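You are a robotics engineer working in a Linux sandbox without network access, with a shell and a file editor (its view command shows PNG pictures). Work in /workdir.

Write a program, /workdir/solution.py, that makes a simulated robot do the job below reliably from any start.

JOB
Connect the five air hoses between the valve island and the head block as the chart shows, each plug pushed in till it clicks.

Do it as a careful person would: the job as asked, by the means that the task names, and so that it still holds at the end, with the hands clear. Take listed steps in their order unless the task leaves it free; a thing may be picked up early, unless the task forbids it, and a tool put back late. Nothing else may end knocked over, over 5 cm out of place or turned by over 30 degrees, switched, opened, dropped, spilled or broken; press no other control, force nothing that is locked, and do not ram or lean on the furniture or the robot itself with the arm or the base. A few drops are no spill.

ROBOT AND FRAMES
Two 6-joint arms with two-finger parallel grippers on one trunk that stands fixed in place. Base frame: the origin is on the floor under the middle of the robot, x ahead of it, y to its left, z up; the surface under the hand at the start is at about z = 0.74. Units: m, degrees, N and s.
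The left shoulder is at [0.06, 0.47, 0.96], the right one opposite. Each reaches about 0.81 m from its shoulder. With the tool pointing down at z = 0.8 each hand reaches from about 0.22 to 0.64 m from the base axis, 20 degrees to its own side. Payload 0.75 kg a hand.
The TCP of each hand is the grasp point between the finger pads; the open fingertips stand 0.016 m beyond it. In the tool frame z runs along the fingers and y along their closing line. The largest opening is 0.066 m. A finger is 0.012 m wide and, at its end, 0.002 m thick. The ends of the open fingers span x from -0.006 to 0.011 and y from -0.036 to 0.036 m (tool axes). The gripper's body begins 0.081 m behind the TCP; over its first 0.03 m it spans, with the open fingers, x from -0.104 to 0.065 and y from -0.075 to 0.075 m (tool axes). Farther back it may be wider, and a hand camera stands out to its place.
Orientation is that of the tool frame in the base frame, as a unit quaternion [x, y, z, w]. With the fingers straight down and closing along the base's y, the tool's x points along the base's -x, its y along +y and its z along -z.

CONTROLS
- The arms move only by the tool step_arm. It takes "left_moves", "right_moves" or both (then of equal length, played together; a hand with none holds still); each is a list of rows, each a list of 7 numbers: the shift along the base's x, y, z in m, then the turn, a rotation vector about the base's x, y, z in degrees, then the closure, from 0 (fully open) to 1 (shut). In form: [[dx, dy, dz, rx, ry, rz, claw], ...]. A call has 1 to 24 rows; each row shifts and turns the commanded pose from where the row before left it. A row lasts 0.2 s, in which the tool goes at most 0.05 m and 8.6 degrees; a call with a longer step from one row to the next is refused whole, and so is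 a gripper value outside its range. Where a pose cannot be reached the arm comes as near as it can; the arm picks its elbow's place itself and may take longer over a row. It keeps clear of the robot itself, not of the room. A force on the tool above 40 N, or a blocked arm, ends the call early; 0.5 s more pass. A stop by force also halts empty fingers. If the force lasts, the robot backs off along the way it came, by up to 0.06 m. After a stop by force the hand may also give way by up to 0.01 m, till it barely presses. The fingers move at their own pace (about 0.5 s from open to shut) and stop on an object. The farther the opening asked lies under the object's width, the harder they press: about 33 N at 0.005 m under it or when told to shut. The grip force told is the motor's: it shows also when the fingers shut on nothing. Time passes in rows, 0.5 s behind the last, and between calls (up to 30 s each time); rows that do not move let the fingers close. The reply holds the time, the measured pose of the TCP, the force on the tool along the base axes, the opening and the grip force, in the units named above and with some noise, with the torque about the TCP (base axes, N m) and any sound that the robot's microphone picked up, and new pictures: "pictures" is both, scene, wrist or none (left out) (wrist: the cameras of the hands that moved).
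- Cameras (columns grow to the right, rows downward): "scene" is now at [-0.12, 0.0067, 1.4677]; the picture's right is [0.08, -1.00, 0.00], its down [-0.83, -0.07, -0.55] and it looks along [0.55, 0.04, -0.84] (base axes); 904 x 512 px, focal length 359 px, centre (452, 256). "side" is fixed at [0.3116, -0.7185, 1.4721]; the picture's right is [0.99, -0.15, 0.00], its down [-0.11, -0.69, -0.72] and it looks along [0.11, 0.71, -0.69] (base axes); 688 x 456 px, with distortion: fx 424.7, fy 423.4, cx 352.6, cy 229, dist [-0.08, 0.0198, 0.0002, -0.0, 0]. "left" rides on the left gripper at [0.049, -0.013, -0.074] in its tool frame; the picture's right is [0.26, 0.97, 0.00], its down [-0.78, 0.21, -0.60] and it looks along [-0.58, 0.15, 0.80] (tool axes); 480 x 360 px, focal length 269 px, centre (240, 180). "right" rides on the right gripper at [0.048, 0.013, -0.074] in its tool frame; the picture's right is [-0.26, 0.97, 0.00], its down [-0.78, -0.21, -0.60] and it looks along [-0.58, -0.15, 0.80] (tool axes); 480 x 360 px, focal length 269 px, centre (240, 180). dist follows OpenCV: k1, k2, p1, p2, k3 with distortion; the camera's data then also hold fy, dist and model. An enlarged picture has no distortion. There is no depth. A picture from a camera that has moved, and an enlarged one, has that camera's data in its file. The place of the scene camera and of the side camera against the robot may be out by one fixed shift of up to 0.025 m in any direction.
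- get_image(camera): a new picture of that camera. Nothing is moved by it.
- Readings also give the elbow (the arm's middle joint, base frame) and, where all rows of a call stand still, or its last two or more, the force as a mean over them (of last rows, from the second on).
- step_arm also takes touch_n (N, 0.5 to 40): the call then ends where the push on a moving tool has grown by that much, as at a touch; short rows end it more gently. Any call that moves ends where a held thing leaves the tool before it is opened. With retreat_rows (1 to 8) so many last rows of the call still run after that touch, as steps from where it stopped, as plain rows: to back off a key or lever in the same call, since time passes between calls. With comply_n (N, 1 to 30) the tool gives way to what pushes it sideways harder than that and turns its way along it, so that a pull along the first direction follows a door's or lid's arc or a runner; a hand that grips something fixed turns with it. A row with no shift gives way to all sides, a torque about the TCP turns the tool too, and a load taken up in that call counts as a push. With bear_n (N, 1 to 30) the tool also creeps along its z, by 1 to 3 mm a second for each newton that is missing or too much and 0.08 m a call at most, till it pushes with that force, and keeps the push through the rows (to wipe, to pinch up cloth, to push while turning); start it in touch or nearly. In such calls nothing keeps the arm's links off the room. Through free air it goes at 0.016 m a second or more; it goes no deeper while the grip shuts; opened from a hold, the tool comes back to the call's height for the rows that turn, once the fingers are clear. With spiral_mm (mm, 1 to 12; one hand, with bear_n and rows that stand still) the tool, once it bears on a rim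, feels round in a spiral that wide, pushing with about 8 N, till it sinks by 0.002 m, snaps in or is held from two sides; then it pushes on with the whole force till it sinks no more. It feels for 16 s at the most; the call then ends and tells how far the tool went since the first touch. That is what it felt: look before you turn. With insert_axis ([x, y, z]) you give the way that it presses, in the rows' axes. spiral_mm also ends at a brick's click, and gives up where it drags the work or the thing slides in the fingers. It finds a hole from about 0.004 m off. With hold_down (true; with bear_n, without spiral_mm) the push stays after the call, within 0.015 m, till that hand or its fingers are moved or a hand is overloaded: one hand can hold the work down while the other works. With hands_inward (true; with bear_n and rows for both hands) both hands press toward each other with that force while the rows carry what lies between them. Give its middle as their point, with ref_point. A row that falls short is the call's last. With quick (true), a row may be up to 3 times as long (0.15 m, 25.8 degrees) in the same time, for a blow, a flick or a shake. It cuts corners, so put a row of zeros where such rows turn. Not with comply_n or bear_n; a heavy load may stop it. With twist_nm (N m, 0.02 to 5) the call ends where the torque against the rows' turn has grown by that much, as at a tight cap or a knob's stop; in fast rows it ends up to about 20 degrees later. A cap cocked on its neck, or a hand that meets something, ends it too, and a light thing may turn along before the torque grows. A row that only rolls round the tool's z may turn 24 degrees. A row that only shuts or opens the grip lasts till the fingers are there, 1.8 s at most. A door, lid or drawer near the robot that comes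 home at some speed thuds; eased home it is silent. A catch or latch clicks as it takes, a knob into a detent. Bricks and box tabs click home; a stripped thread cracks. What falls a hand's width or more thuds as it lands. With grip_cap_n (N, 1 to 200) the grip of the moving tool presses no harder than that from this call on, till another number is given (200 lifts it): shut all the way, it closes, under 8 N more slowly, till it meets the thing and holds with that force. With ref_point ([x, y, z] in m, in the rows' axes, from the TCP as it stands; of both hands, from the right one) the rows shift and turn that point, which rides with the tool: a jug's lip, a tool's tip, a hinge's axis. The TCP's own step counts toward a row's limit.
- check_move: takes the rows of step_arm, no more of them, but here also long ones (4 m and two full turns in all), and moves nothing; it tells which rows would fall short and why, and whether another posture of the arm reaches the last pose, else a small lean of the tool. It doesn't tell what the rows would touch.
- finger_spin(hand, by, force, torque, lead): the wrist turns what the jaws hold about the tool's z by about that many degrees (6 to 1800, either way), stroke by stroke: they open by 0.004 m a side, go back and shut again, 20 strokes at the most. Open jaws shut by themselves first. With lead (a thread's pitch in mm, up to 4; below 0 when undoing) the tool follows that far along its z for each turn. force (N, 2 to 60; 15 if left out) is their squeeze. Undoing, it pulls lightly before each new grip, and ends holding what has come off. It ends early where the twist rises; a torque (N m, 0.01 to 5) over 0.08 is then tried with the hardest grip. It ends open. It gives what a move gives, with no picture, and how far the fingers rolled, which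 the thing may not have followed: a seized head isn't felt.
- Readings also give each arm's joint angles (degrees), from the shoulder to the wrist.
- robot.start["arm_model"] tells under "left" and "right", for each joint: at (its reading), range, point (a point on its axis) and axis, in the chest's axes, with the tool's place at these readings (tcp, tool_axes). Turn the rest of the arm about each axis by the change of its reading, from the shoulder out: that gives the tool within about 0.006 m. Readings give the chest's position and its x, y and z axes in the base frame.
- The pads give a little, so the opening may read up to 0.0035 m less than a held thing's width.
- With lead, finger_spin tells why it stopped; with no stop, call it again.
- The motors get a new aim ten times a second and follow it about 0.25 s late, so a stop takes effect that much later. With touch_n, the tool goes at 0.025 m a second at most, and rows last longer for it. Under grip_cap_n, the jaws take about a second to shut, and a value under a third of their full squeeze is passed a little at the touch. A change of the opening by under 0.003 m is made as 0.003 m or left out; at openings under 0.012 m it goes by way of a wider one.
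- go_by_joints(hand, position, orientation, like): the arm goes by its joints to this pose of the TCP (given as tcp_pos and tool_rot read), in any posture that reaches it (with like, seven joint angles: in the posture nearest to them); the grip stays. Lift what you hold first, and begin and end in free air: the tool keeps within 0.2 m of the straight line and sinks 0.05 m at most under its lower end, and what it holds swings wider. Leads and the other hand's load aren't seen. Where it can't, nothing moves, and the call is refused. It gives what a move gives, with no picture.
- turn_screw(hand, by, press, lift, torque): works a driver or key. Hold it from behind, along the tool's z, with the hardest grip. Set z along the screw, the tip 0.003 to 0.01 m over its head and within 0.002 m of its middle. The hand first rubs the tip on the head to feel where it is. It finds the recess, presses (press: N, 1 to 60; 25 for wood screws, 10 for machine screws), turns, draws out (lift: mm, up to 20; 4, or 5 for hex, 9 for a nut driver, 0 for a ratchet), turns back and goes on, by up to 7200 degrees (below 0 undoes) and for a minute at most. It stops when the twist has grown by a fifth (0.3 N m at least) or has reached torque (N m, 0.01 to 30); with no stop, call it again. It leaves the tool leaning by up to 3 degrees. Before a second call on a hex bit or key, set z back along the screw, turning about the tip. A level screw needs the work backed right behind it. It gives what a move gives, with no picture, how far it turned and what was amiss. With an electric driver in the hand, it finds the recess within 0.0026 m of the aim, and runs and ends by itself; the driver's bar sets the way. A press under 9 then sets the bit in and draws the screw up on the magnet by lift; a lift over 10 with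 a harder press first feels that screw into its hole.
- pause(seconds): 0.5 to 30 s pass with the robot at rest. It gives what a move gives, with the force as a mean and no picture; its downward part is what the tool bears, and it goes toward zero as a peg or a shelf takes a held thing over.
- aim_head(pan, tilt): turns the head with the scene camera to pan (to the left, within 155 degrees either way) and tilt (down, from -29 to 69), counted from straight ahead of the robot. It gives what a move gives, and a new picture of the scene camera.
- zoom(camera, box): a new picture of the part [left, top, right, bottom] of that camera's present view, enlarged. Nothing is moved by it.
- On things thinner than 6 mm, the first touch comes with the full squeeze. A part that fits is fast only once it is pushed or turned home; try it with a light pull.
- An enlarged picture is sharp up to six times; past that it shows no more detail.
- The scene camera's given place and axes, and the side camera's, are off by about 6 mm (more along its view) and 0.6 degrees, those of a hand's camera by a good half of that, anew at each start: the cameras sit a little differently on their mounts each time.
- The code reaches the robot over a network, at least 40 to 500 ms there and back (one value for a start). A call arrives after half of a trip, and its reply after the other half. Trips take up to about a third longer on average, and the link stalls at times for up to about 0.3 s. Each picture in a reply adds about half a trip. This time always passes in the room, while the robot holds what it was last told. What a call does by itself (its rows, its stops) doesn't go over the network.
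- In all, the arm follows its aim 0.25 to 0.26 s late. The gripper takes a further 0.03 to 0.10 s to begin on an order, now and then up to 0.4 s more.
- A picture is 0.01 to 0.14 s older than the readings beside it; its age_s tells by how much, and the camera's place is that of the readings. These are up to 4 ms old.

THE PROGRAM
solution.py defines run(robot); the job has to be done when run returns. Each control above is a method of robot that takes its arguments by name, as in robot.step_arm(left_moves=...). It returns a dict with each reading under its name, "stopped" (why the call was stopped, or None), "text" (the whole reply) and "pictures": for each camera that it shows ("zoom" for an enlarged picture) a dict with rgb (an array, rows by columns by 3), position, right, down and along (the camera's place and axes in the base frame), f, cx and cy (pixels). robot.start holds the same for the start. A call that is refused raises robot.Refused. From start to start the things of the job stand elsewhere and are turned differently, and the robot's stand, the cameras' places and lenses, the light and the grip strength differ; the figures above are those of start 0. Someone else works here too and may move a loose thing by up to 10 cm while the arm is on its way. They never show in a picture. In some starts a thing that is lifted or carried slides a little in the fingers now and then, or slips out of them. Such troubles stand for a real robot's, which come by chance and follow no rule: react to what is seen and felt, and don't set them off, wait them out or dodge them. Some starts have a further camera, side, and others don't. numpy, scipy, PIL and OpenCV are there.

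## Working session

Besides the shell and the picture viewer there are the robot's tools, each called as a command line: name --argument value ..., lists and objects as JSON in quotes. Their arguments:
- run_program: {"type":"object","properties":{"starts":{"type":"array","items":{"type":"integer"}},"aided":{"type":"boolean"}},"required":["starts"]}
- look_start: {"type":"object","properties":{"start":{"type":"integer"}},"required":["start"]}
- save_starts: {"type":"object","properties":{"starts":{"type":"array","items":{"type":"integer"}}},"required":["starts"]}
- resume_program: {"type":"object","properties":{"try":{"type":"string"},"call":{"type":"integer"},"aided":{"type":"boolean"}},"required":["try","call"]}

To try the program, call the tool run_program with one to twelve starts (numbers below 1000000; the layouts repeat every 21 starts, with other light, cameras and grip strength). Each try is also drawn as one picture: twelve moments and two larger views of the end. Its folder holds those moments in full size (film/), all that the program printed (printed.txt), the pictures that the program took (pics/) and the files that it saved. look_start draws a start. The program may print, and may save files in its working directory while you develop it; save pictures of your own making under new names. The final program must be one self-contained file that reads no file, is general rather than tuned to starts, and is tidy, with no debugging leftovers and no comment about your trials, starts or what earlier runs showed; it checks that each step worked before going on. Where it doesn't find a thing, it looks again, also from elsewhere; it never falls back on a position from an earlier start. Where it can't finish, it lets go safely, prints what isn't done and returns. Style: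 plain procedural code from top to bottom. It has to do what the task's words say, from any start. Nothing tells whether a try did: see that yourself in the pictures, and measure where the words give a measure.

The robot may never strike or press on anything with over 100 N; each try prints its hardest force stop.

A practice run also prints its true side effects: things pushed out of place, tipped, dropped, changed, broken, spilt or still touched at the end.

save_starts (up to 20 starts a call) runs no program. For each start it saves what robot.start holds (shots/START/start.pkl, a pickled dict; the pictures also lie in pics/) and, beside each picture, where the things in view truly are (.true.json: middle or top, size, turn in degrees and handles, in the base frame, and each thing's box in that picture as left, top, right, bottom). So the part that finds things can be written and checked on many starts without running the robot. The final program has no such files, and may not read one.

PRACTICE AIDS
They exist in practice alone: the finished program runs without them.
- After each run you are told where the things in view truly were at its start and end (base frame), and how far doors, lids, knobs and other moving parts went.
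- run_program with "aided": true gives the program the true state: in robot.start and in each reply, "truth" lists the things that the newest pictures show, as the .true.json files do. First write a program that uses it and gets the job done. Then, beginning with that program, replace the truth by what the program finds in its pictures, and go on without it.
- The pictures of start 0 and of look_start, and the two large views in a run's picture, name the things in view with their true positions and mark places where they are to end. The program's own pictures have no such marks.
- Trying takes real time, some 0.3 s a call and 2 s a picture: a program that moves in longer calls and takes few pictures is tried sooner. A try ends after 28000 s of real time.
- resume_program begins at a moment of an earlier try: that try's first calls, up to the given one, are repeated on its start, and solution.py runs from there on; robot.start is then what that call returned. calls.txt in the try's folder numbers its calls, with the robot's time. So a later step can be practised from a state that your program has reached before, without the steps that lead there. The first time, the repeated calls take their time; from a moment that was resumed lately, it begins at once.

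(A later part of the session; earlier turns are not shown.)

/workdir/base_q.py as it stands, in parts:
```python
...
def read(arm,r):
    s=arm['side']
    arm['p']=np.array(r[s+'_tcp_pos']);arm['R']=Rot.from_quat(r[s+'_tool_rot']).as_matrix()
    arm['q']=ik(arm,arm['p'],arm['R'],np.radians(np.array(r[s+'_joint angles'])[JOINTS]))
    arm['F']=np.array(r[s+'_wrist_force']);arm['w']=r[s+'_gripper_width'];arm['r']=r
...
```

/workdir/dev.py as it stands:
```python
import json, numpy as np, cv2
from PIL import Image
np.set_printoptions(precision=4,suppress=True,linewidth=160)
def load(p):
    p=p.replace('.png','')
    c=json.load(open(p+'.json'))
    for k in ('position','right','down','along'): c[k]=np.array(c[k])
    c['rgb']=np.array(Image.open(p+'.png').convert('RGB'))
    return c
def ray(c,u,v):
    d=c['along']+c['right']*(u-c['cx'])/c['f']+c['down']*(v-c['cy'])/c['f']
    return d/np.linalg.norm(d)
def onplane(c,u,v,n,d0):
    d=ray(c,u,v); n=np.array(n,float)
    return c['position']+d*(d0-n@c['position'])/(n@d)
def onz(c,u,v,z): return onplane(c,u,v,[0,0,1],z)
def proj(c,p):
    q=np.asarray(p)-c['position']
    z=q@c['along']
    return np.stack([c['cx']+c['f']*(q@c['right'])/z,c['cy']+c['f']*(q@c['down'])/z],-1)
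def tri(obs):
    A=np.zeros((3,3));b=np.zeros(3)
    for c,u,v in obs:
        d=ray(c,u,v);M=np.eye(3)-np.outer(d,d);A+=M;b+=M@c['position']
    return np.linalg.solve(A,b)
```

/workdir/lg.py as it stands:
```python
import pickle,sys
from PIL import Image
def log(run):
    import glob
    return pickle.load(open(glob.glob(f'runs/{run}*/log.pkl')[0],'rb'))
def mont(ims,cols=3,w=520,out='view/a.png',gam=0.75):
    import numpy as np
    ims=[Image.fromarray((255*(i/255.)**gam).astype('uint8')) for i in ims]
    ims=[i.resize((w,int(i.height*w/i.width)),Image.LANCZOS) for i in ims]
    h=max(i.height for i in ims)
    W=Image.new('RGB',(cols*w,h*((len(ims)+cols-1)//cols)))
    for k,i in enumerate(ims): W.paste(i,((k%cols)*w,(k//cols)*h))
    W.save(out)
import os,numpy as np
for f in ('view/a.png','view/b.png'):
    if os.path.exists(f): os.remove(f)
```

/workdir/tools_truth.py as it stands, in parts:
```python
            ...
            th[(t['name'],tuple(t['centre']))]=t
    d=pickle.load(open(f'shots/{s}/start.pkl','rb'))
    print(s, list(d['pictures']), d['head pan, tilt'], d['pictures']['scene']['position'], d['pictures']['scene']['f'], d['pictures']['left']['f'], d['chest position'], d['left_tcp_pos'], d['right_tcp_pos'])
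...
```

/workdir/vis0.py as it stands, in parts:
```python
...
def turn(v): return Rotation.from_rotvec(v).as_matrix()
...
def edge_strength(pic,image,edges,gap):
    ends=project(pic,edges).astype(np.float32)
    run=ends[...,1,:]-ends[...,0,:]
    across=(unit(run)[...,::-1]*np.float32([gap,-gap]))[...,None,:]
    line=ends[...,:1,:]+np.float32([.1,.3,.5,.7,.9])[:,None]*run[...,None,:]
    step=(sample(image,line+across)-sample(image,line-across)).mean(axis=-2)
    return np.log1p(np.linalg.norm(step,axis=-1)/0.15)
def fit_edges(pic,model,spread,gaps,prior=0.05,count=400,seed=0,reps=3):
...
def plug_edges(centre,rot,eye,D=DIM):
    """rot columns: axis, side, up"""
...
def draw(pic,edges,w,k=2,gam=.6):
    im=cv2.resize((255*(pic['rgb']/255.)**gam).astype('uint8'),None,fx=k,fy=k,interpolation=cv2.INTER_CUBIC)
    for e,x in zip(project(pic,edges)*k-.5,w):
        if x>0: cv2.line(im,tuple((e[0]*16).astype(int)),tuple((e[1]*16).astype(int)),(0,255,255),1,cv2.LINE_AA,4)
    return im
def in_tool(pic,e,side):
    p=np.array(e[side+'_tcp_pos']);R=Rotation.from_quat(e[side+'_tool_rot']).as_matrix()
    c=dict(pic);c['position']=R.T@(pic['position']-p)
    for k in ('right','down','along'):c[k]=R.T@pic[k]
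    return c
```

View /workdir/view/a.png

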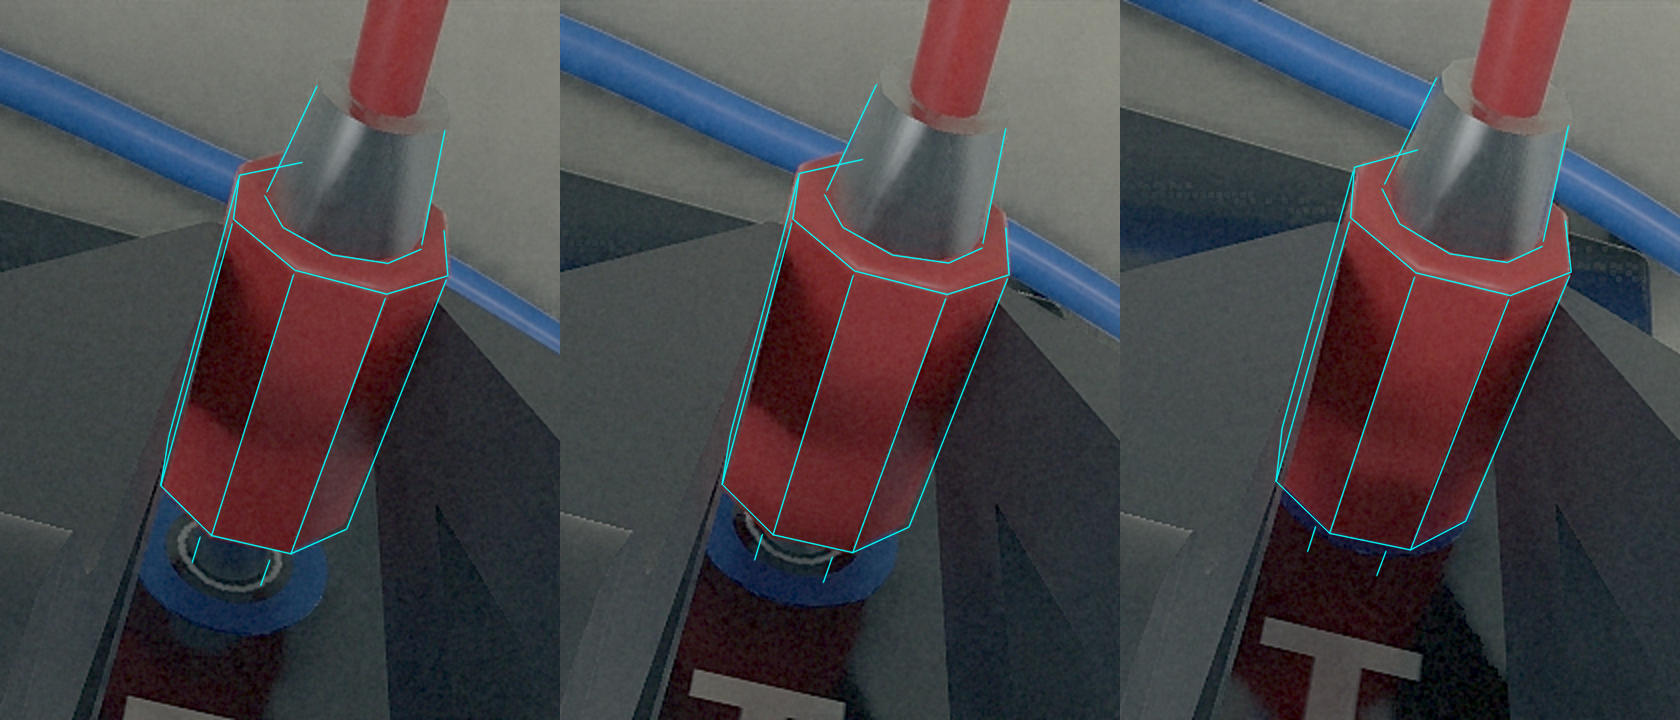

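```bash
cd /workdir && cat > t1.py <<'E'
from lg import *
from vis0 import *
L=log('004');L7=log('007')
ims=[]
names=['rear','f0','f1','stem','ch']
D0=dict(r=.0075,front=.010,rear=-.0125,f0=.005,f1=.0038,stem=.0028,ch=.0007)
jobs=[(L,61,60,20,[0,0,.013]),(L,67,65,20,[0,0,.013]),(L,51,49,20,None)]
Z=[i for i,e in enumerate(L7) if e['tag']=='z']
jobs+=[(L7,Z[10],Z[10]-1,-2,[0,0,.013]),(L7,Z[14],Z[14]-1,-14,[0,0,.013])]
for M,i,j,tilt,c0 in jobs:
    c=in_tool(M[i]['pics']['zoom'],M[j],'left')
    if c0 is None:
        im=c['rgb'].astype(float);ys,xs=np.nonzero(cv2.erode((im[...,0]-im[...,1]>40).astype('uint8'),np.ones((25,25))))
        d=c['along']+c['right']*(xs.mean()-c['cx'])/c['f']+c['down']*(ys.mean()-c['cy'])/c['f']
        c0=c['position']+d*.118
    R0=turn([0,np.radians(tilt-180),0]);c0=np.array(c0)
    def model(x):
        rot=turn(x[:,3:4]*[0,1,0])@turn(x[:,5:6]*[0,0,1])@R0@turn(x[:,4:5]*[1,0,0])
        D=dict(D0)
        for k,n in enumerate(names): D[n]=D0[n]+x[:,6+k]
        return plug_edges(c0+x[:,:3],rot,c['position'],D)
    for seed in (0,1):
      x,s=fit_edges(c,model,np.array([.004,.003,.005,.1,.15,.04,.001,.0003,.0003,.0002,.0002]),(8,6,4,3,2,1.5,1.2),seed=seed,count=800,reps=5,prior=.02)
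      print(i,(c0+x[:3])*1000,np.degrees(x[3:6]),round(s,2),np.array([D0[n] for n in names])*1000+x[6:]*1000)
    E,W=model(x[None]);ims.append(draw(c,E[0],W[0])[:,160:760])
mont([ims[0],ims[2],ims[4]],3,600,gam=1)
E
OMP_NUM_THREADS=1 python3 t1.py
```

```text
61 [ 0.28  0.45 16.26] [-2.68 -0.53 -0.55] 1.35 [-15.24   4.79   4.33   3.11   0.54]
61 [ 0.17  0.46 16.38] [-2.8  -0.61 -0.49] 1.35 [-15.23   4.74   4.37   3.16   0.51]
67 [ 1.68  0.78 16.13] [-7.43 -0.76 -0.21] 1.37 [-14.8    5.05   4.71   3.08   0.77]
67 [ 1.67  0.77 16.13] [-7.66 -0.73 -0.15] 1.37 [-14.73   5.06   4.69   3.07   0.71]
51 [16.14  1.64 43.26] [-10.83  -4.57   1.6 ] 1.33 [-12.35   4.51   4.19   2.85  -0.91]
51 [16.34  1.6  42.75] [-10.77  -4.12   1.55] 1.34 [-12.41   4.8    4.05   2.79  -0.76]
26 [ 2.65  0.97 12.96] [-8.89 -0.16  0.25] 1.22 [-13.77   5.03   4.12   2.98  -0.32]
26 [ 2.43  1.04 13.27] [-9.36 -0.22  0.02] 1.19 [-13.78   4.76   4.07   3.19  -0.28]
34 [ 3.57  0.91 11.15] [-5.93 -0.51 -0.17] 1.45 [-14.     5.19   4.2    2.98   0.02]
34 [ 3.24  1.02 11.58] [-6.1  -0.3   0.33] 1.52 [-14.18   2.01   2.81   2.99   0.04]
```

View /workdir/view/a.png

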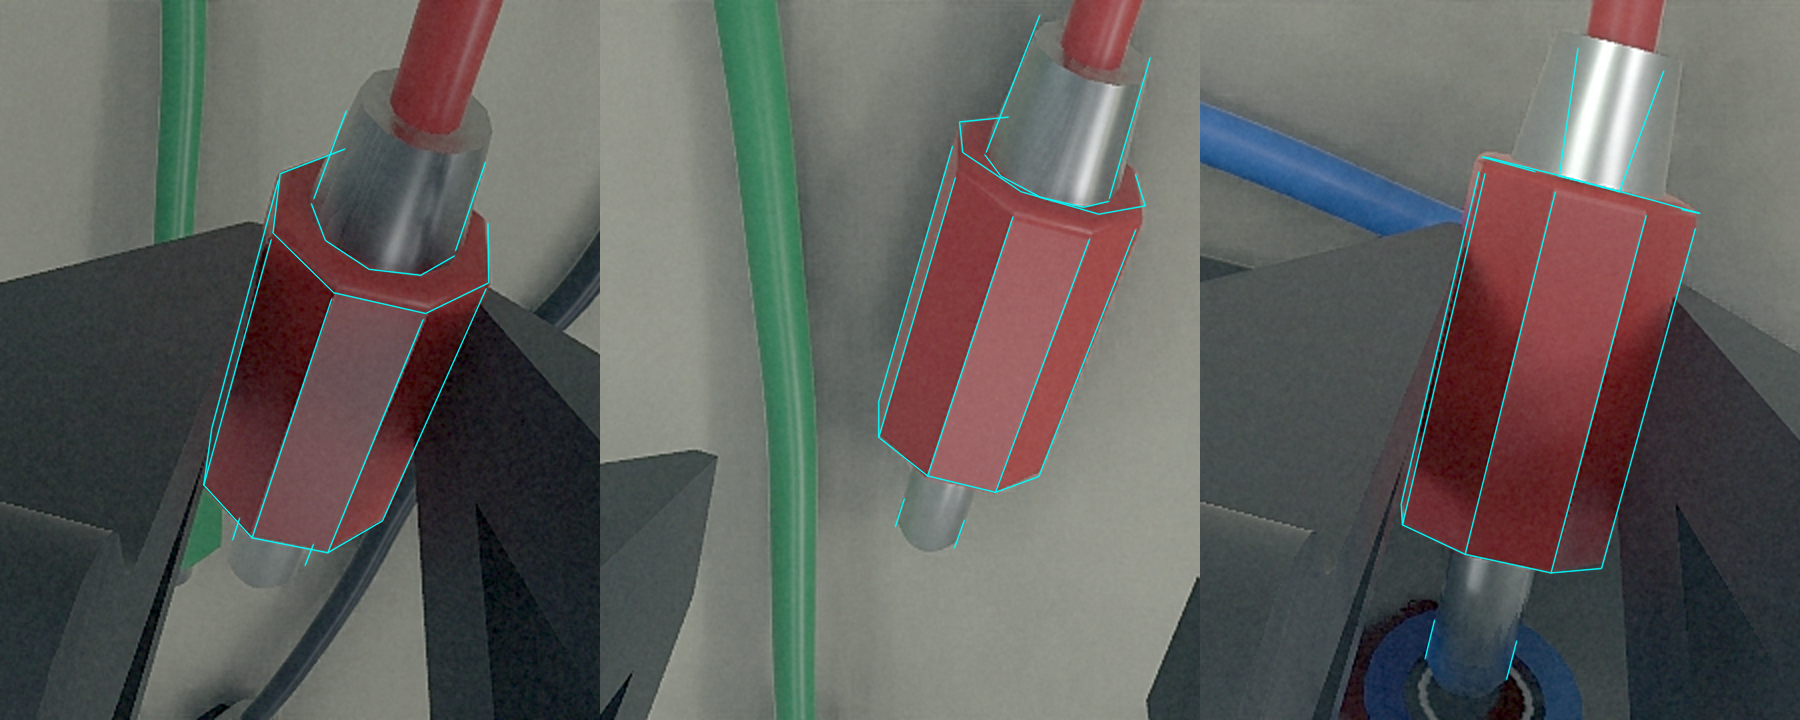

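```bash
cd /workdir && cat > t1.py <<'E'
from lg import *
from vis0 import *
from dev import load,onplane
from scipy.optimize import minimize
C=[]
for s in range(20):
    st=pickle.load(open(f'shots/{s}/start.pkl','rb'))
    for side in ('left','right'):
        C.append(in_tool(st['pictures'][side],st,side))
print(np.array([c['position'] for c in C]).reshape(20,2,3).std(0)*1000,C[0]['position']*1000,[round(c['f']) for c in C[:10]])
c=C[0]
for uv,y in (((222,138),-.035),((227,180),-.033),((100,420),-.033),((502,208),.035),((484,240),.033),((530,480),.033)):
    print(onplane(c,uv[0]/1.5,uv[1]/1.5,[0,1,0],y)*1000)
def outline(g):
    xa,ya,xb,cx,cy,dx,dy=g
    A=np.array([xa,ya,.016]);B=np.array([xb,.033,.016]);A2=np.array([xa,.033,.016])
    c_=np.array([cx,cy,-.008]);d_=np.array([dx,dy,-.008])
    E=[[A+c_*k,A+c_*(k+1)] for k in range(3)]+[[B+d_*k,B+d_*(k+1)] for k in range(3)]+[[A2,(A2+B)/2],[B,(A2+B)/2]]
    E=np.array(E);return np.concatenate([E,E*[1,-1,1]])
g=np.array([.0105,.0345,-.002,.0017,.002,-.0017,0])
for it in range(3):
    E0=outline(g);X=[];S=[]
    for c in C:
        x,s=fit_edges(c,lambda x:(E0+x[:,None,None],np.ones((len(x),16))),np.full(3,.004),(8,5,3,2,1.5,1.2),reps=2)
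        X.append(x);S.append(s)
    X=np.array(X);print(X.mean(0)*1000,X.std(0)*1000,np.min(S),np.mean(S))
    for gap in (3,1.5):
      soft=[cv2.GaussianBlur(np.log(c['rgb'].astype('float32')+15),(0,0),.6*gap) for c in C]
      f=lambda v:-np.mean([edge_strength(c,im,(outline(v[:7]/1000)+x+v[7:]/1000)[None],gap).mean() for c,im,x in zip(C,soft,X)])
      r=minimize(f,np.r_[g*1000,0,0,0],method='Powell',options=dict(xtol=.02,maxiter=3,direc=np.eye(10)*.1));g=r.x[:7]/1000;X=X+r.x[7:]/1000;print(r.x,r.fun)
    g[[0,2]]+=X.mean(0)[0]
print(X.round(4)[:8]*1000,np.round(S,2))
E0=outline(g-[X.mean(0)[0],0,X.mean(0)[0],0,0,0,0])
mont([draw(C[i],E0+X[i],np.ones(16))[100:500,100:860] for i in (0,1,6,np.argmin(S))],2,760,gam=1)
E
OMP_NUM_THREADS=1 python3 t1.py
```

```text
[[0.6704 0.7636 0.2952]
 [0.5692 0.5167 0.228 ]] [ 48.5116 -11.9077 -73.6204] [269, 269, 269, 269, 269, 269, 269, 269, 269, 269]
[  9.9855 -35.      20.5352]
[  0.0108 -33.      19.7848]
[ -6.6787 -33.     -42.3877]
[11.422  35.     17.2346]
[ 3.2707 33.     13.8502]
[-10.0844  33.     -40.4564]
[-0.1403 -0.5717 -2.6234] [3.3199 2.2512 4.6054] 1.2745407121255994 1.595472509873798
[ 9.5602 35.0161 -0.4611  2.1142  1.791  -1.6605  0.2528 -0.7773  0.0045  2.2377] -2.3471248
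[ 9.8366 35.3689 -0.3393  2.0801  2.0348 -1.955   0.4348 -0.1577  0.0139 -0.5023] -2.2274761
[-0.0422 -0.5674 -0.8005] [3.3526 2.2796 4.6129] 1.6599185578525066 2.2584553392603994
[ 8.4676 36.0327 -0.8273  1.9998  2.2973 -2.1798  0.4     0.0055  0.0038  0.2238] -2.3811169
[ 8.4875 36.0485 -0.9362  1.9782  2.3391 -2.1841  0.4306 -0.0024 -0.009  -0.0577] -2.3295126
[ 0.0111 -0.5685 -0.6551] [3.373  2.2812 4.5938] 1.6764209754765034 2.2892923925537616
[ 8.4374 36.0867 -0.9371  1.9755  2.3537 -2.2052  0.4275 -0.0192 -0.      0.1   ] -2.3809369
[ 8.4722 36.2056 -1.032   1.9382  2.4647 -2.2557  0.4891 -0.0299 -0.0101 -0.1299] -2.334006
[[ 2.9  0.9 -0.2]
 [ 6.2 -4.4 -5.6]
 [-1.  -3.  -0.9]
 [-4.1  1.8  8.5]
 [ 3.1  1.1 -2.2]
 [ 0.5 -1.4  2.6]
 [-1.8  1.1 -0.9]
 [ 4.5  1.3 -7.5]] [2.47 2.33 2.43 2.59 2.15 2.34 2.18 2.25 2.12 2.52 2.46 2.24 2.4  2.46 2.26 2.35 2.27 2.44 2.39 2.23 1.83 2.46 2.34 2.42 2.41 2.49 2.21 2.22 2.29 2.25 1.68
 2.07 1.97 2.16 2.22 2.34 2.33 2.47 2.16 2.36]
```

View /workdir/view/a.png

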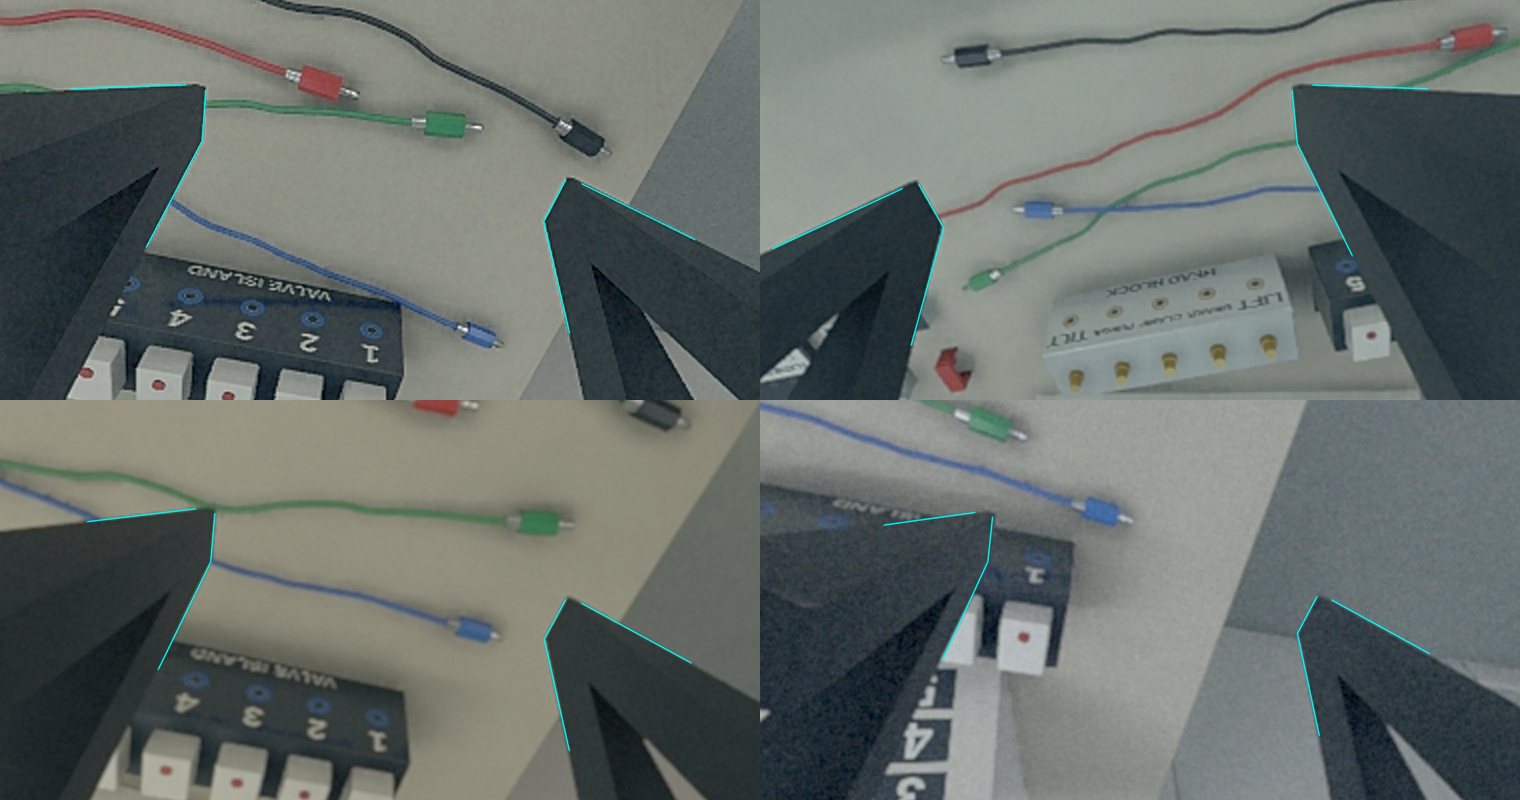

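```bash
mkdir -p /workdir/src && cd /workdir/src && cat > a_head.py <<'E'
"""Connect the five air hoses between the valve island and the head block as the chart shows.

The scene camera finds the ports, reads the chart and finds the loose plugs. The hand cameras
measure plugs and ports by fitting edge models to their pictures. Each plug is levelled in front
of its port, led in along the port's axis and pushed until it clicks.
"""
import cv2
import numpy as np
from scipy.optimize import linear_sum_assignment
from scipy.spatial.transform import Rotation

X, Y, Z = np.eye(3)

# The room and the parts (m).
TABLE = 0.74
PORT_HEIGHT = 0.040
PORT_PITCH = 0.042
BLOCK_LENGTH = 0.214
RING_RADII = (0.0082, 0.0055, 0.0040)
PLUG_RADIUS = 0.0075
PLUG_REST = 0.0069
BODY_REAR, BODY_FRONT, PLUG_TIP = -0.014, 0.010, 0.022
STEM = PLUG_TIP - BODY_FRONT

# Colours as a share of the table's brightness in red, green and blue.
TINTS = {
    "red": (0.99, 0.37, 0.41),
    "blue": (0.31, 0.54, 1.10),
    "yellow": (1.14, 0.97, 0.25),
    "green": (0.31, 0.75, 0.55),
}
COLOURS = (*TINTS, "black")
RING_COLOURS = {"valve": "blue", "head": "yellow"}
E
cat > b_geom.py <<'E'


# ---------------------------------------------------------------- geometry

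def unit(vector):
    return vector / np.maximum(np.linalg.norm(vector, axis=-1, keepdims=True), 1e-12)


def turn(vector):
    return Rotation.from_rotvec(vector).as_matrix()


def turn_vector(matrix):
    return Rotation.from_matrix(matrix).as_rotvec()


def heading(yaw):
    return np.array([np.cos(yaw), np.sin(yaw), 0.0])


def bearing(vector):
    return np.arctan2(vector[1], vector[0])


def project(pic, points):
    local = (np.asarray(points) - pic["position"]) @ np.array([pic["right"], pic["down"], pic["along"]]).T
    return pic["f"] * local[..., :2] / np.maximum(local[..., 2:], 1e-3) + [pic["cx"], pic["cy"]]


def sight(pic, points):
    return unit(points - pic["position"])


def box_round(pic, points, margin=0.0):
    """The part of a picture that holds these points, for the zoom."""
    pixels = project(pic, np.reshape(points, (-1, 3)))
    size = np.array(pic["rgb"].shape[1::-1])
    low = np.clip(pixels.min(axis=0) - margin, 0, size - 40)
    high = np.clip(pixels.max(axis=0) + margin, low + 40, size)
    return [*low.tolist(), *high.tolist()]


def corners(low, high):
    return np.stack(np.meshgrid(*zip(low, high)), axis=-1).reshape(-1, 3)
E
cat > c_scene.py <<'E'


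# ---------------------------------------------------------------- finding things in pictures

def sample(image, pixels):
    flat = (pixels - 0.5).reshape(len(pixels), -1, 2).astype(np.float32)
    values = cv2.remap(image, flat, None, cv2.INTER_LINEAR, borderMode=cv2.BORDER_REPLICATE)
    return values.reshape(pixels.shape[:-1] + image.shape[2:])


def plane_view(pic, middle, across, down, half_size, step=0.001):
    """A plane as seen square on: its picture, the point behind each pixel, and where it is in view."""
    columns, rows = (np.arange(-half, half + step / 2, step) for half in half_size)
    points = middle + columns[None, :, None] * across + rows[:, None, None] * down
    pixels = project(pic, points)
    scale = np.linalg.norm(project(pic, middle + step * across) - project(pic, middle))
    image = cv2.GaussianBlur(pic["rgb"].astype(np.float32), (0, 0), min(3.0, 0.3 + 0.3 * scale))
    in_view = ((pixels > 0) & (pixels < pic["rgb"].shape[1::-1])).all(axis=-1)
    return sample(image, pixels), points, in_view


def white_of(rgb):
    """The colour of the bright, plain surface that fills most of a picture."""
    pixels = rgb.reshape(-1, 3)[::7].astype(np.float32)
    level = pixels.min(axis=1)
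    low, high = np.percentile(level, (70, 90))
    return np.median(pixels[(level >= low) & (level <= high)], axis=0) + 1


def paint(image, colour):
    """How much each pixel of a white-balanced picture has this colour, from 0 to 1."""
    if colour == "black":
        dark = np.clip((0.62 - image.max(axis=-1)) / 0.2, 0, 1)
        return dark * (1 - np.max([paint(image, other) for other in TINTS], axis=0))
    tint = np.float32(TINTS[colour]) - np.float32(np.mean(TINTS[colour]))
    chroma = image - image.mean(axis=-1, keepdims=True)
    along = chroma @ unit(tint)
    aside = np.linalg.norm(chroma - along[..., None] * unit(tint), axis=-1)
    return np.clip((along - aside - 0.06) / (0.3 * np.linalg.norm(tint)), 0, 1)


def ring_response(image, colour):
    """High at the middle of a coloured port ring, in a view with 1 mm pixels."""
    tint = unit(np.float32(TINTS[colour]) - np.float32(np.mean(TINTS[colour])))
    chroma = np.log(image + 15) @ tint
    rows, columns = np.mgrid[-13:14, -13:14]
    radius = np.hypot(rows, columns)

    def mean_over(zone):
        return cv2.filter2D(chroma, -1, (zone / zone.sum()).astype(np.float32))

    ring = (radius > 5.5) & (radius < 8)
    quarters = (rows > abs(columns), -rows > abs(columns), columns >= abs(rows), -columns >= abs(rows))
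    steps = [mean_over(ring & part) - mean_over((radius > 10) & (radius < 13) & part) for part in quarters]
    outer = np.sort(steps, axis=0)[:3].mean(axis=0)
    return np.minimum(outer, mean_over(ring) - mean_over(radius < 3.5))


def find_port_row(pic, colour, middle, down, half_size):
    """Five rings in a row, searched in a plane: their middles from left to right, and how clear they are."""
    image, points, in_view = plane_view(pic, middle, -Y, down, half_size)
    response = np.sqrt(np.maximum(ring_response(image, colour) * in_view, 0))
    response = np.pad(cv2.GaussianBlur(response, (0, 0), 1.0), 120)
    height, width = in_view.shape
    best, row = 0.0, None
    for pitch in np.arange(35, 50, 0.5):
        for slope in np.arange(-6, 6.5, 0.5):
            offsets = np.round(np.outer(np.arange(-2, 3), (slope, pitch))).astype(int)
            layers = np.array([response[120 + a:120 + a + height, 120 + b:120 + b + width] for a, b in offsets])
            score = (layers.mean(axis=0) + layers.min(axis=0)) / 2
            if score.max() > best:
                best = score.max()
                row = np.clip(np.unravel_index(score.argmax(), score.shape) + offsets, 0, (height - 1, width - 1))
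    return (None, 0.0) if row is None else (points[row[:, 0], row[:, 1]], float(best))


def zone_mean(mask, spots, along, aside):
    """The mean of a mask over a rectangle (mm) that rides on each spot (column, row, angle)."""
    a, b = (grid.ravel() for grid in np.meshgrid(np.arange(along[0], along[1] + 1, 2), aside))
    cos, sin = np.cos(spots[:, 2:]), np.sin(spots[:, 2:])
    pixels = np.stack([spots[:, :1] + a * cos - b * sin, spots[:, 1:2] + a * sin + b * cos], axis=-1)
    return sample(mask, pixels + 0.5).mean(axis=1)


def find_plugs(pic, colour, middle, half_size):
    """Plugs of this colour that lie on the level of middle, the clearest first."""
    image, points, in_view = plane_view(pic, middle, X, Y, half_size)
    mask = (paint(image / white_of(pic["rgb"]), colour) * in_view).astype(np.float32)
    thin = cv2.dilate(mask - cv2.morphologyEx(mask, cv2.MORPH_OPEN, np.ones((9, 9))), np.ones((3, 3)))
    blobs = cv2.GaussianBlur(mask, (0, 0), 4) - cv2.GaussianBlur(mask, (0, 0), 16)
    shifts = np.stack(np.meshgrid(np.arange(-8, 9, 2), np.arange(-8, 9, 2), np.radians(np.arange(0, 360, 6))), -1)
    plugs = []
    for _ in range(16):
        row, column = np.unravel_index(blobs.argmax(), blobs.shape)
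        if blobs[row, column] < 0.25:
            break
        cv2.circle(blobs, (int(column), int(row)), 14, 0, -1)
        spots = shifts.reshape(-1, 3) + (column, row, 0)
        body = zone_mean(mask, spots, (-11, 11), (-5, 0, 5))
        flanks = [zone_mean(mask, spots, (-12, 12), (side * 11, side * 14)) for side in (-1, 1)]
        ends = zone_mean(mask, spots, (16, 28), (-3, 0, 3)) + zone_mean(mask, spots, (-18, -16), (-3, 0, 3))
        hose = zone_mean(thin, spots, (-40, -26), (-2, 0, 2))
        score = body * (1 - 0.6 * np.min(flanks, axis=0) - 0.3 * np.max(flanks, axis=0)) * (1 - 0.3 * ends)
        score *= 0.35 + 0.65 * hose
        best = score.argmax()
        axis = heading(spots[best, 2])
        centre = points[0, 0] + np.r_[spots[best, :2] / 1000, 0] - axis * (BODY_FRONT + BODY_REAR) / 2
        plugs.append({"centre": centre, "axis": axis, "score": float(score[best])})
    plugs.sort(key=lambda plug: -plug["score"])
    return [plug for i, plug in enumerate(plugs) if plug["score"] > 0.45
            and all(np.linalg.norm(plug["centre"] - other["centre"]) > 0.02 for other in plugs[:i])]
E
cat > d_chart.py <<'E'


# ---------------------------------------------------------------- reading the chart

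def find_bar(mask):
    """The longest thin, nearly level bar in a mask: a point on it, its direction and how clear it is."""
    rows, columns = np.mgrid[:mask.shape[0], :mask.shape[1]].astype(np.float32)
    best = (None, None, 0.0)
    for slope in np.arange(-0.3, 0.301, 0.01):
        slanted = rows + np.float32(slope) * (columns - mask.shape[1] / 2)
        level = cv2.remap(mask, columns, slanted, cv2.INTER_LINEAR)
        ridge = level - np.maximum(np.roll(level, 9, axis=0), np.roll(level, -9, axis=0))
        score = cv2.blur(ridge, (161, 9), borderType=cv2.BORDER_CONSTANT)
        row, column = np.unravel_index(score.argmax(), score.shape)
        if score[row, column] > best[2]:
            best = (np.array([column, slanted[row, column]]), unit(np.array([1, slope])), score[row, column])
    return best


def bar_ends(mask, point, direction):
    steps = np.arange(400)
    ends = []
    for sign in (-1, 1):
        line = sample(mask, (point + sign * steps[:, None] * direction)[None] + 0.5)[0]
        ends.append(point + sign * direction * np.argmax(line < 0.4))
    return ends


def lettering(image, light_on_dark):
    """The writing in a patch, cut to its bounds and brought to one size, for comparison."""
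    grey = image.mean(axis=-1) * (1 if light_on_dark else -1)
    ground, peak = np.percentile(grey, (35, 98))
    ink = np.clip((grey - ground) / max(peak - ground, 1e-3), 0, 1).astype(np.float32)
    count, parts, stats, _ = cv2.connectedComponentsWithStats((ink > 0.5).astype(np.uint8))
    rim = np.unique(np.r_[parts[0], parts[-1], parts[:, 0], parts[:, -1]])
    keep = [i for i in range(1, count) if i not in rim and stats[i, cv2.CC_STAT_AREA] > 15]
    if not keep:
        return np.zeros(64 * 24)
    left, top, width, height = cv2.boundingRect(np.isin(parts, keep).astype(np.uint8))
    shape = cv2.resize(ink[top:top + height, left:left + width], (64, 24), interpolation=cv2.INTER_AREA)
    shape = cv2.GaussianBlur(shape, (0, 0), 1.2).ravel()
    return unit(shape - shape.mean())


def port_labels(pic, ports, light_on_dark):
    along = unit(ports[-1] - ports[0])
    patches = [plane_view(pic, port + 0.021 * Z, along, -Z, (0.0215, 0.011), 0.00025)[0] for port in ports]
    return np.array([lettering(patch, light_on_dark) for patch in patches])


def read_chart(pic, labels):
    """For each hose colour, the port of each block whose label the chart shows; None if it is unclear."""
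    image = pic["rgb"].astype(np.float32)
    masks = {colour: paint(image / white_of(image), colour).astype(np.float32) for colour in COLOURS}
    bars = {colour: find_bar(mask) for colour, mask in masks.items()}
    if min(bar[2] for bar in bars.values()) < 0.5:
        return None
    ends = np.array([bar_ends(masks[colour], *bars[colour][:2]) for colour in TINTS])
    length = np.linalg.norm(ends[:, 1] - ends[:, 0], axis=1).mean()
    plan = {colour: {} for colour in COLOURS}
    for end, (block, span) in enumerate((("valve", (-0.26, -0.03)), ("head", (1e-3, 0.60)))):
        middle = ends[:, end].mean(axis=0)
        column = np.linalg.svd(ends[:, end] - middle)[2][0]
        column *= np.sign(column[1])
        a, b = np.meshgrid(np.arange(*span, 0.004) * length, np.arange(-0.085, 0.085, 0.004) * length)
        written = []
        for point, direction, _ in bars.values():
            origin = point + direction * np.linalg.solve(np.c_[direction, -column], middle - point)[0]
            patch = sample(image, origin + a[..., None] * direction + b[..., None] * column)
            written.append(lettering(patch, block == "valve"))
        likeness = np.array(written) @ labels[block].T
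        rows, ports = linear_sum_assignment(-likeness)
        DEBUG(block, likeness, rows, ports)
        if np.sort(likeness[rows, ports])[1] < 0.5:
            return None
        for colour, port in zip(COLOURS, ports):
            plan[colour][block] = int(port)
    return plan
E
cd .. && cat > t1.py <<'E'
from lg import *
import time
for f in ('a_head','b_geom','c_scene','d_chart'): exec(open(f'src/{f}.py').read())
np.set_printoptions(precision=2,suppress=True,linewidth=200)
def DEBUG(b,l,r,p):
    m=l.copy();m[r,p]=-1
    print('    ',b,l[r,p],'margin',(l[r,p]-m.max(1)).min().round(2))
for s in (21,23,24,25,26,27,28,29,30,31,32):
    L=log(f'006_start{s}');t=time.time()
    pic=L[4]['pics']['zoom'];lab={}
    for b,col in RING_COLOURS.items():
        P,sc=find_port_row(pic,col,np.array([.55,0,TABLE+PORT_HEIGHT]),X,(.33,.06))
        print(s,b,P[0]*1000,(P[4]-P[0])*250,round(sc,2))
        lab[b]=port_labels(pic,P,b=='valve')
    t1=time.time()
    pl=read_chart(L[5]['pics']['zoom'],lab)
    print('    ',pl and [(c,p['valve'],p['head']) for c,p in pl.items()],round(t1-t,1),round(time.time()-t1,1))
E
OMP_NUM_THREADS=1 python3 t1.py
```

```text
21 valve [547. 185. 780.] [  0.5 -43.    0. ] 0.51
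21 head [550. -65. 780.] [  0.  -43.5   0. ] 0.46
     None 2.1 5.6
23 valve [536. 177. 780.] [  0. -43.   0.] 0.54
23 head [537. -72. 780.] [  0. -43.   0.] 0.49
     None 2.2 5.7
24 valve [548. 175. 780.] [ -0.5 -43.    0. ] 0.55
24 head [545. -73. 780.] [ -0.5 -42.5   0. ] 0.48
     valve [0. 0. 0. 0. 0.] margin 0.0
     None 1.6 5.8
25 valve [549. 180. 780.] [  0.  -42.5   0. ] 0.55
25 head [549. -68. 780.] [  0.  -42.5   0. ] 0.48
     None 1.9 4.5
26 valve [540. 186. 780.] [  0. -43.   0.] 0.51
26 head [540. -64. 780.] [  0.  -42.5   0. ] 0.47
     None 1.9 4.7
27 valve [554. 187. 780.] [  0.  -43.5   0. ] 0.51
27 head [554. -65. 780.] [ -0.5 -43.    0. ] 0.45
     valve [0. 0. 0. 0. 0.] margin 0.0
     None 1.7 5.2
28 valve [529. 174. 780.] [  0. -42.   0.] 0.54
28 head [530. -69. 780.] [  0. -42.   0.] 0.42
     valve [0. 0. 0. 0. 0.] margin 0.0
     None 2.6 6.2
29 valve [541. 181. 780.] [  0. -42.   0.] 0.53
29 head [540. -63. 780.] [  0. -42.   0.] 0.44
     None 2.0 5.5
30 valve [554. 172. 780.] [  0.  -42.5   0. ] 0.47
30 head [554. -76. 780.] [  0.  -42.5   0. ] 0.47
     valve [0. 0. 0. 0. 0.] margin 0.0
     None 2.0 5.9
31 valve [532. 250. 780.] [ -0.5 -43.    0. ] 0.53
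31 head [529.   1. 780.] [ -0.5 -42.5   0. ] 0.46
     valve [0. 0. 0. 0. 0.] margin 0.0
     None 2.6 5.8
32 valve [536. 169. 780.] [  0. -43.   0.] 0.53
32 head [536. -79. 780.] [  0. -43.   0.] 0.42
     valve [0. 0. 0. 0. 0.] margin 0.0
     None 2.6 5.7
```

```bash
cd /workdir && cat > t1.py <<'E'
from lg import *
for f in ('a_head','b_geom','c_scene','d_chart'): exec(open(f'src/{f}.py').read())
np.set_printoptions(precision=2,suppress=True,linewidth=200)
ims=[]
for s in (21,24):
    L=log(f'006_start{s}');pic=L[5]['pics']['zoom']
    image=pic['rgb'].astype('float32');print(white_of(image))
    for c in COLOURS:
        m=paint(image/white_of(image),c).astype('float32');b=find_bar(m);print(c,b,bar_ends(m,*b[:2]))
    ims.append(np.dstack([m*255]*3))
    pic=L[4]['pics']['zoom'];rows=[]
    for b,col in RING_COLOURS.items():
        P,sc=find_port_row(pic,col,np.array([.55,0,TABLE+PORT_HEIGHT]),X,(.33,.06))
        rows.append(np.hstack([np.pad(plane_view(pic, port + 0.021 * Z, -Y, -Z, (0.0215, 0.011), 0.00025)[0],((2,2),(2,2),(0,0))) for port in P]))
    ims.append(np.vstack(rows))
mont(ims,2,800,gam=1)
E
OMP_NUM_THREADS=1 python3 t1.py
```

```text
[127. 128. 125.]
red (array([552., 122.]), array([1. , 0.1]), np.float32(0.498317)) [array([471.4 , 113.94]), array([730.11, 139.81])]
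blue (array([546.  , 179.34]), array([0.99, 0.11]), np.float32(0.5324155)) [array([464.49, 170.37]), array([719.95, 198.47])]
yellow (array([540.  , 235.44]), array([0.99, 0.13]), np.float32(0.56924206)) [array([458.68, 224.87]), array([709.57, 257.48])]
green (array([535.  , 289.62]), array([0.99, 0.14]), np.float32(0.706463)) [array([452.8 , 278.11]), array([700.39, 312.77])]
black (array([530. , 342.7]), array([0.99, 0.15]), np.float32(0.6303112)) [array([428.14, 327.42]), array([692.19, 367.03])]
[134. 135. 123.]
red (array([424.  , 135.64]), array([0.99, 0.12]), np.float32(0.50737333)) [array([342.58, 125.87]), array([596.76, 156.37])]
blue (array([419.  , 193.38]), array([0.99, 0.14]), np.float32(0.52368164)) [array([336.8 , 181.87]), array([587.36, 216.95])]
yellow (array([414.  , 247.68]), array([0.99, 0.14]), np.float32(0.5655493)) [array([332.79, 236.31]), array([579.39, 270.83])]
green (array([410.  , 301.28]), array([0.99, 0.16]), np.float32(0.70507294)) [array([329.03, 288.32]), array([569.97, 326.87])]
black (array([406.  , 354.64]), array([0.99, 0.16]), np.float32(0.62576723)) [array([304.29, 338.37]), array([563.  , 379.76])]
```

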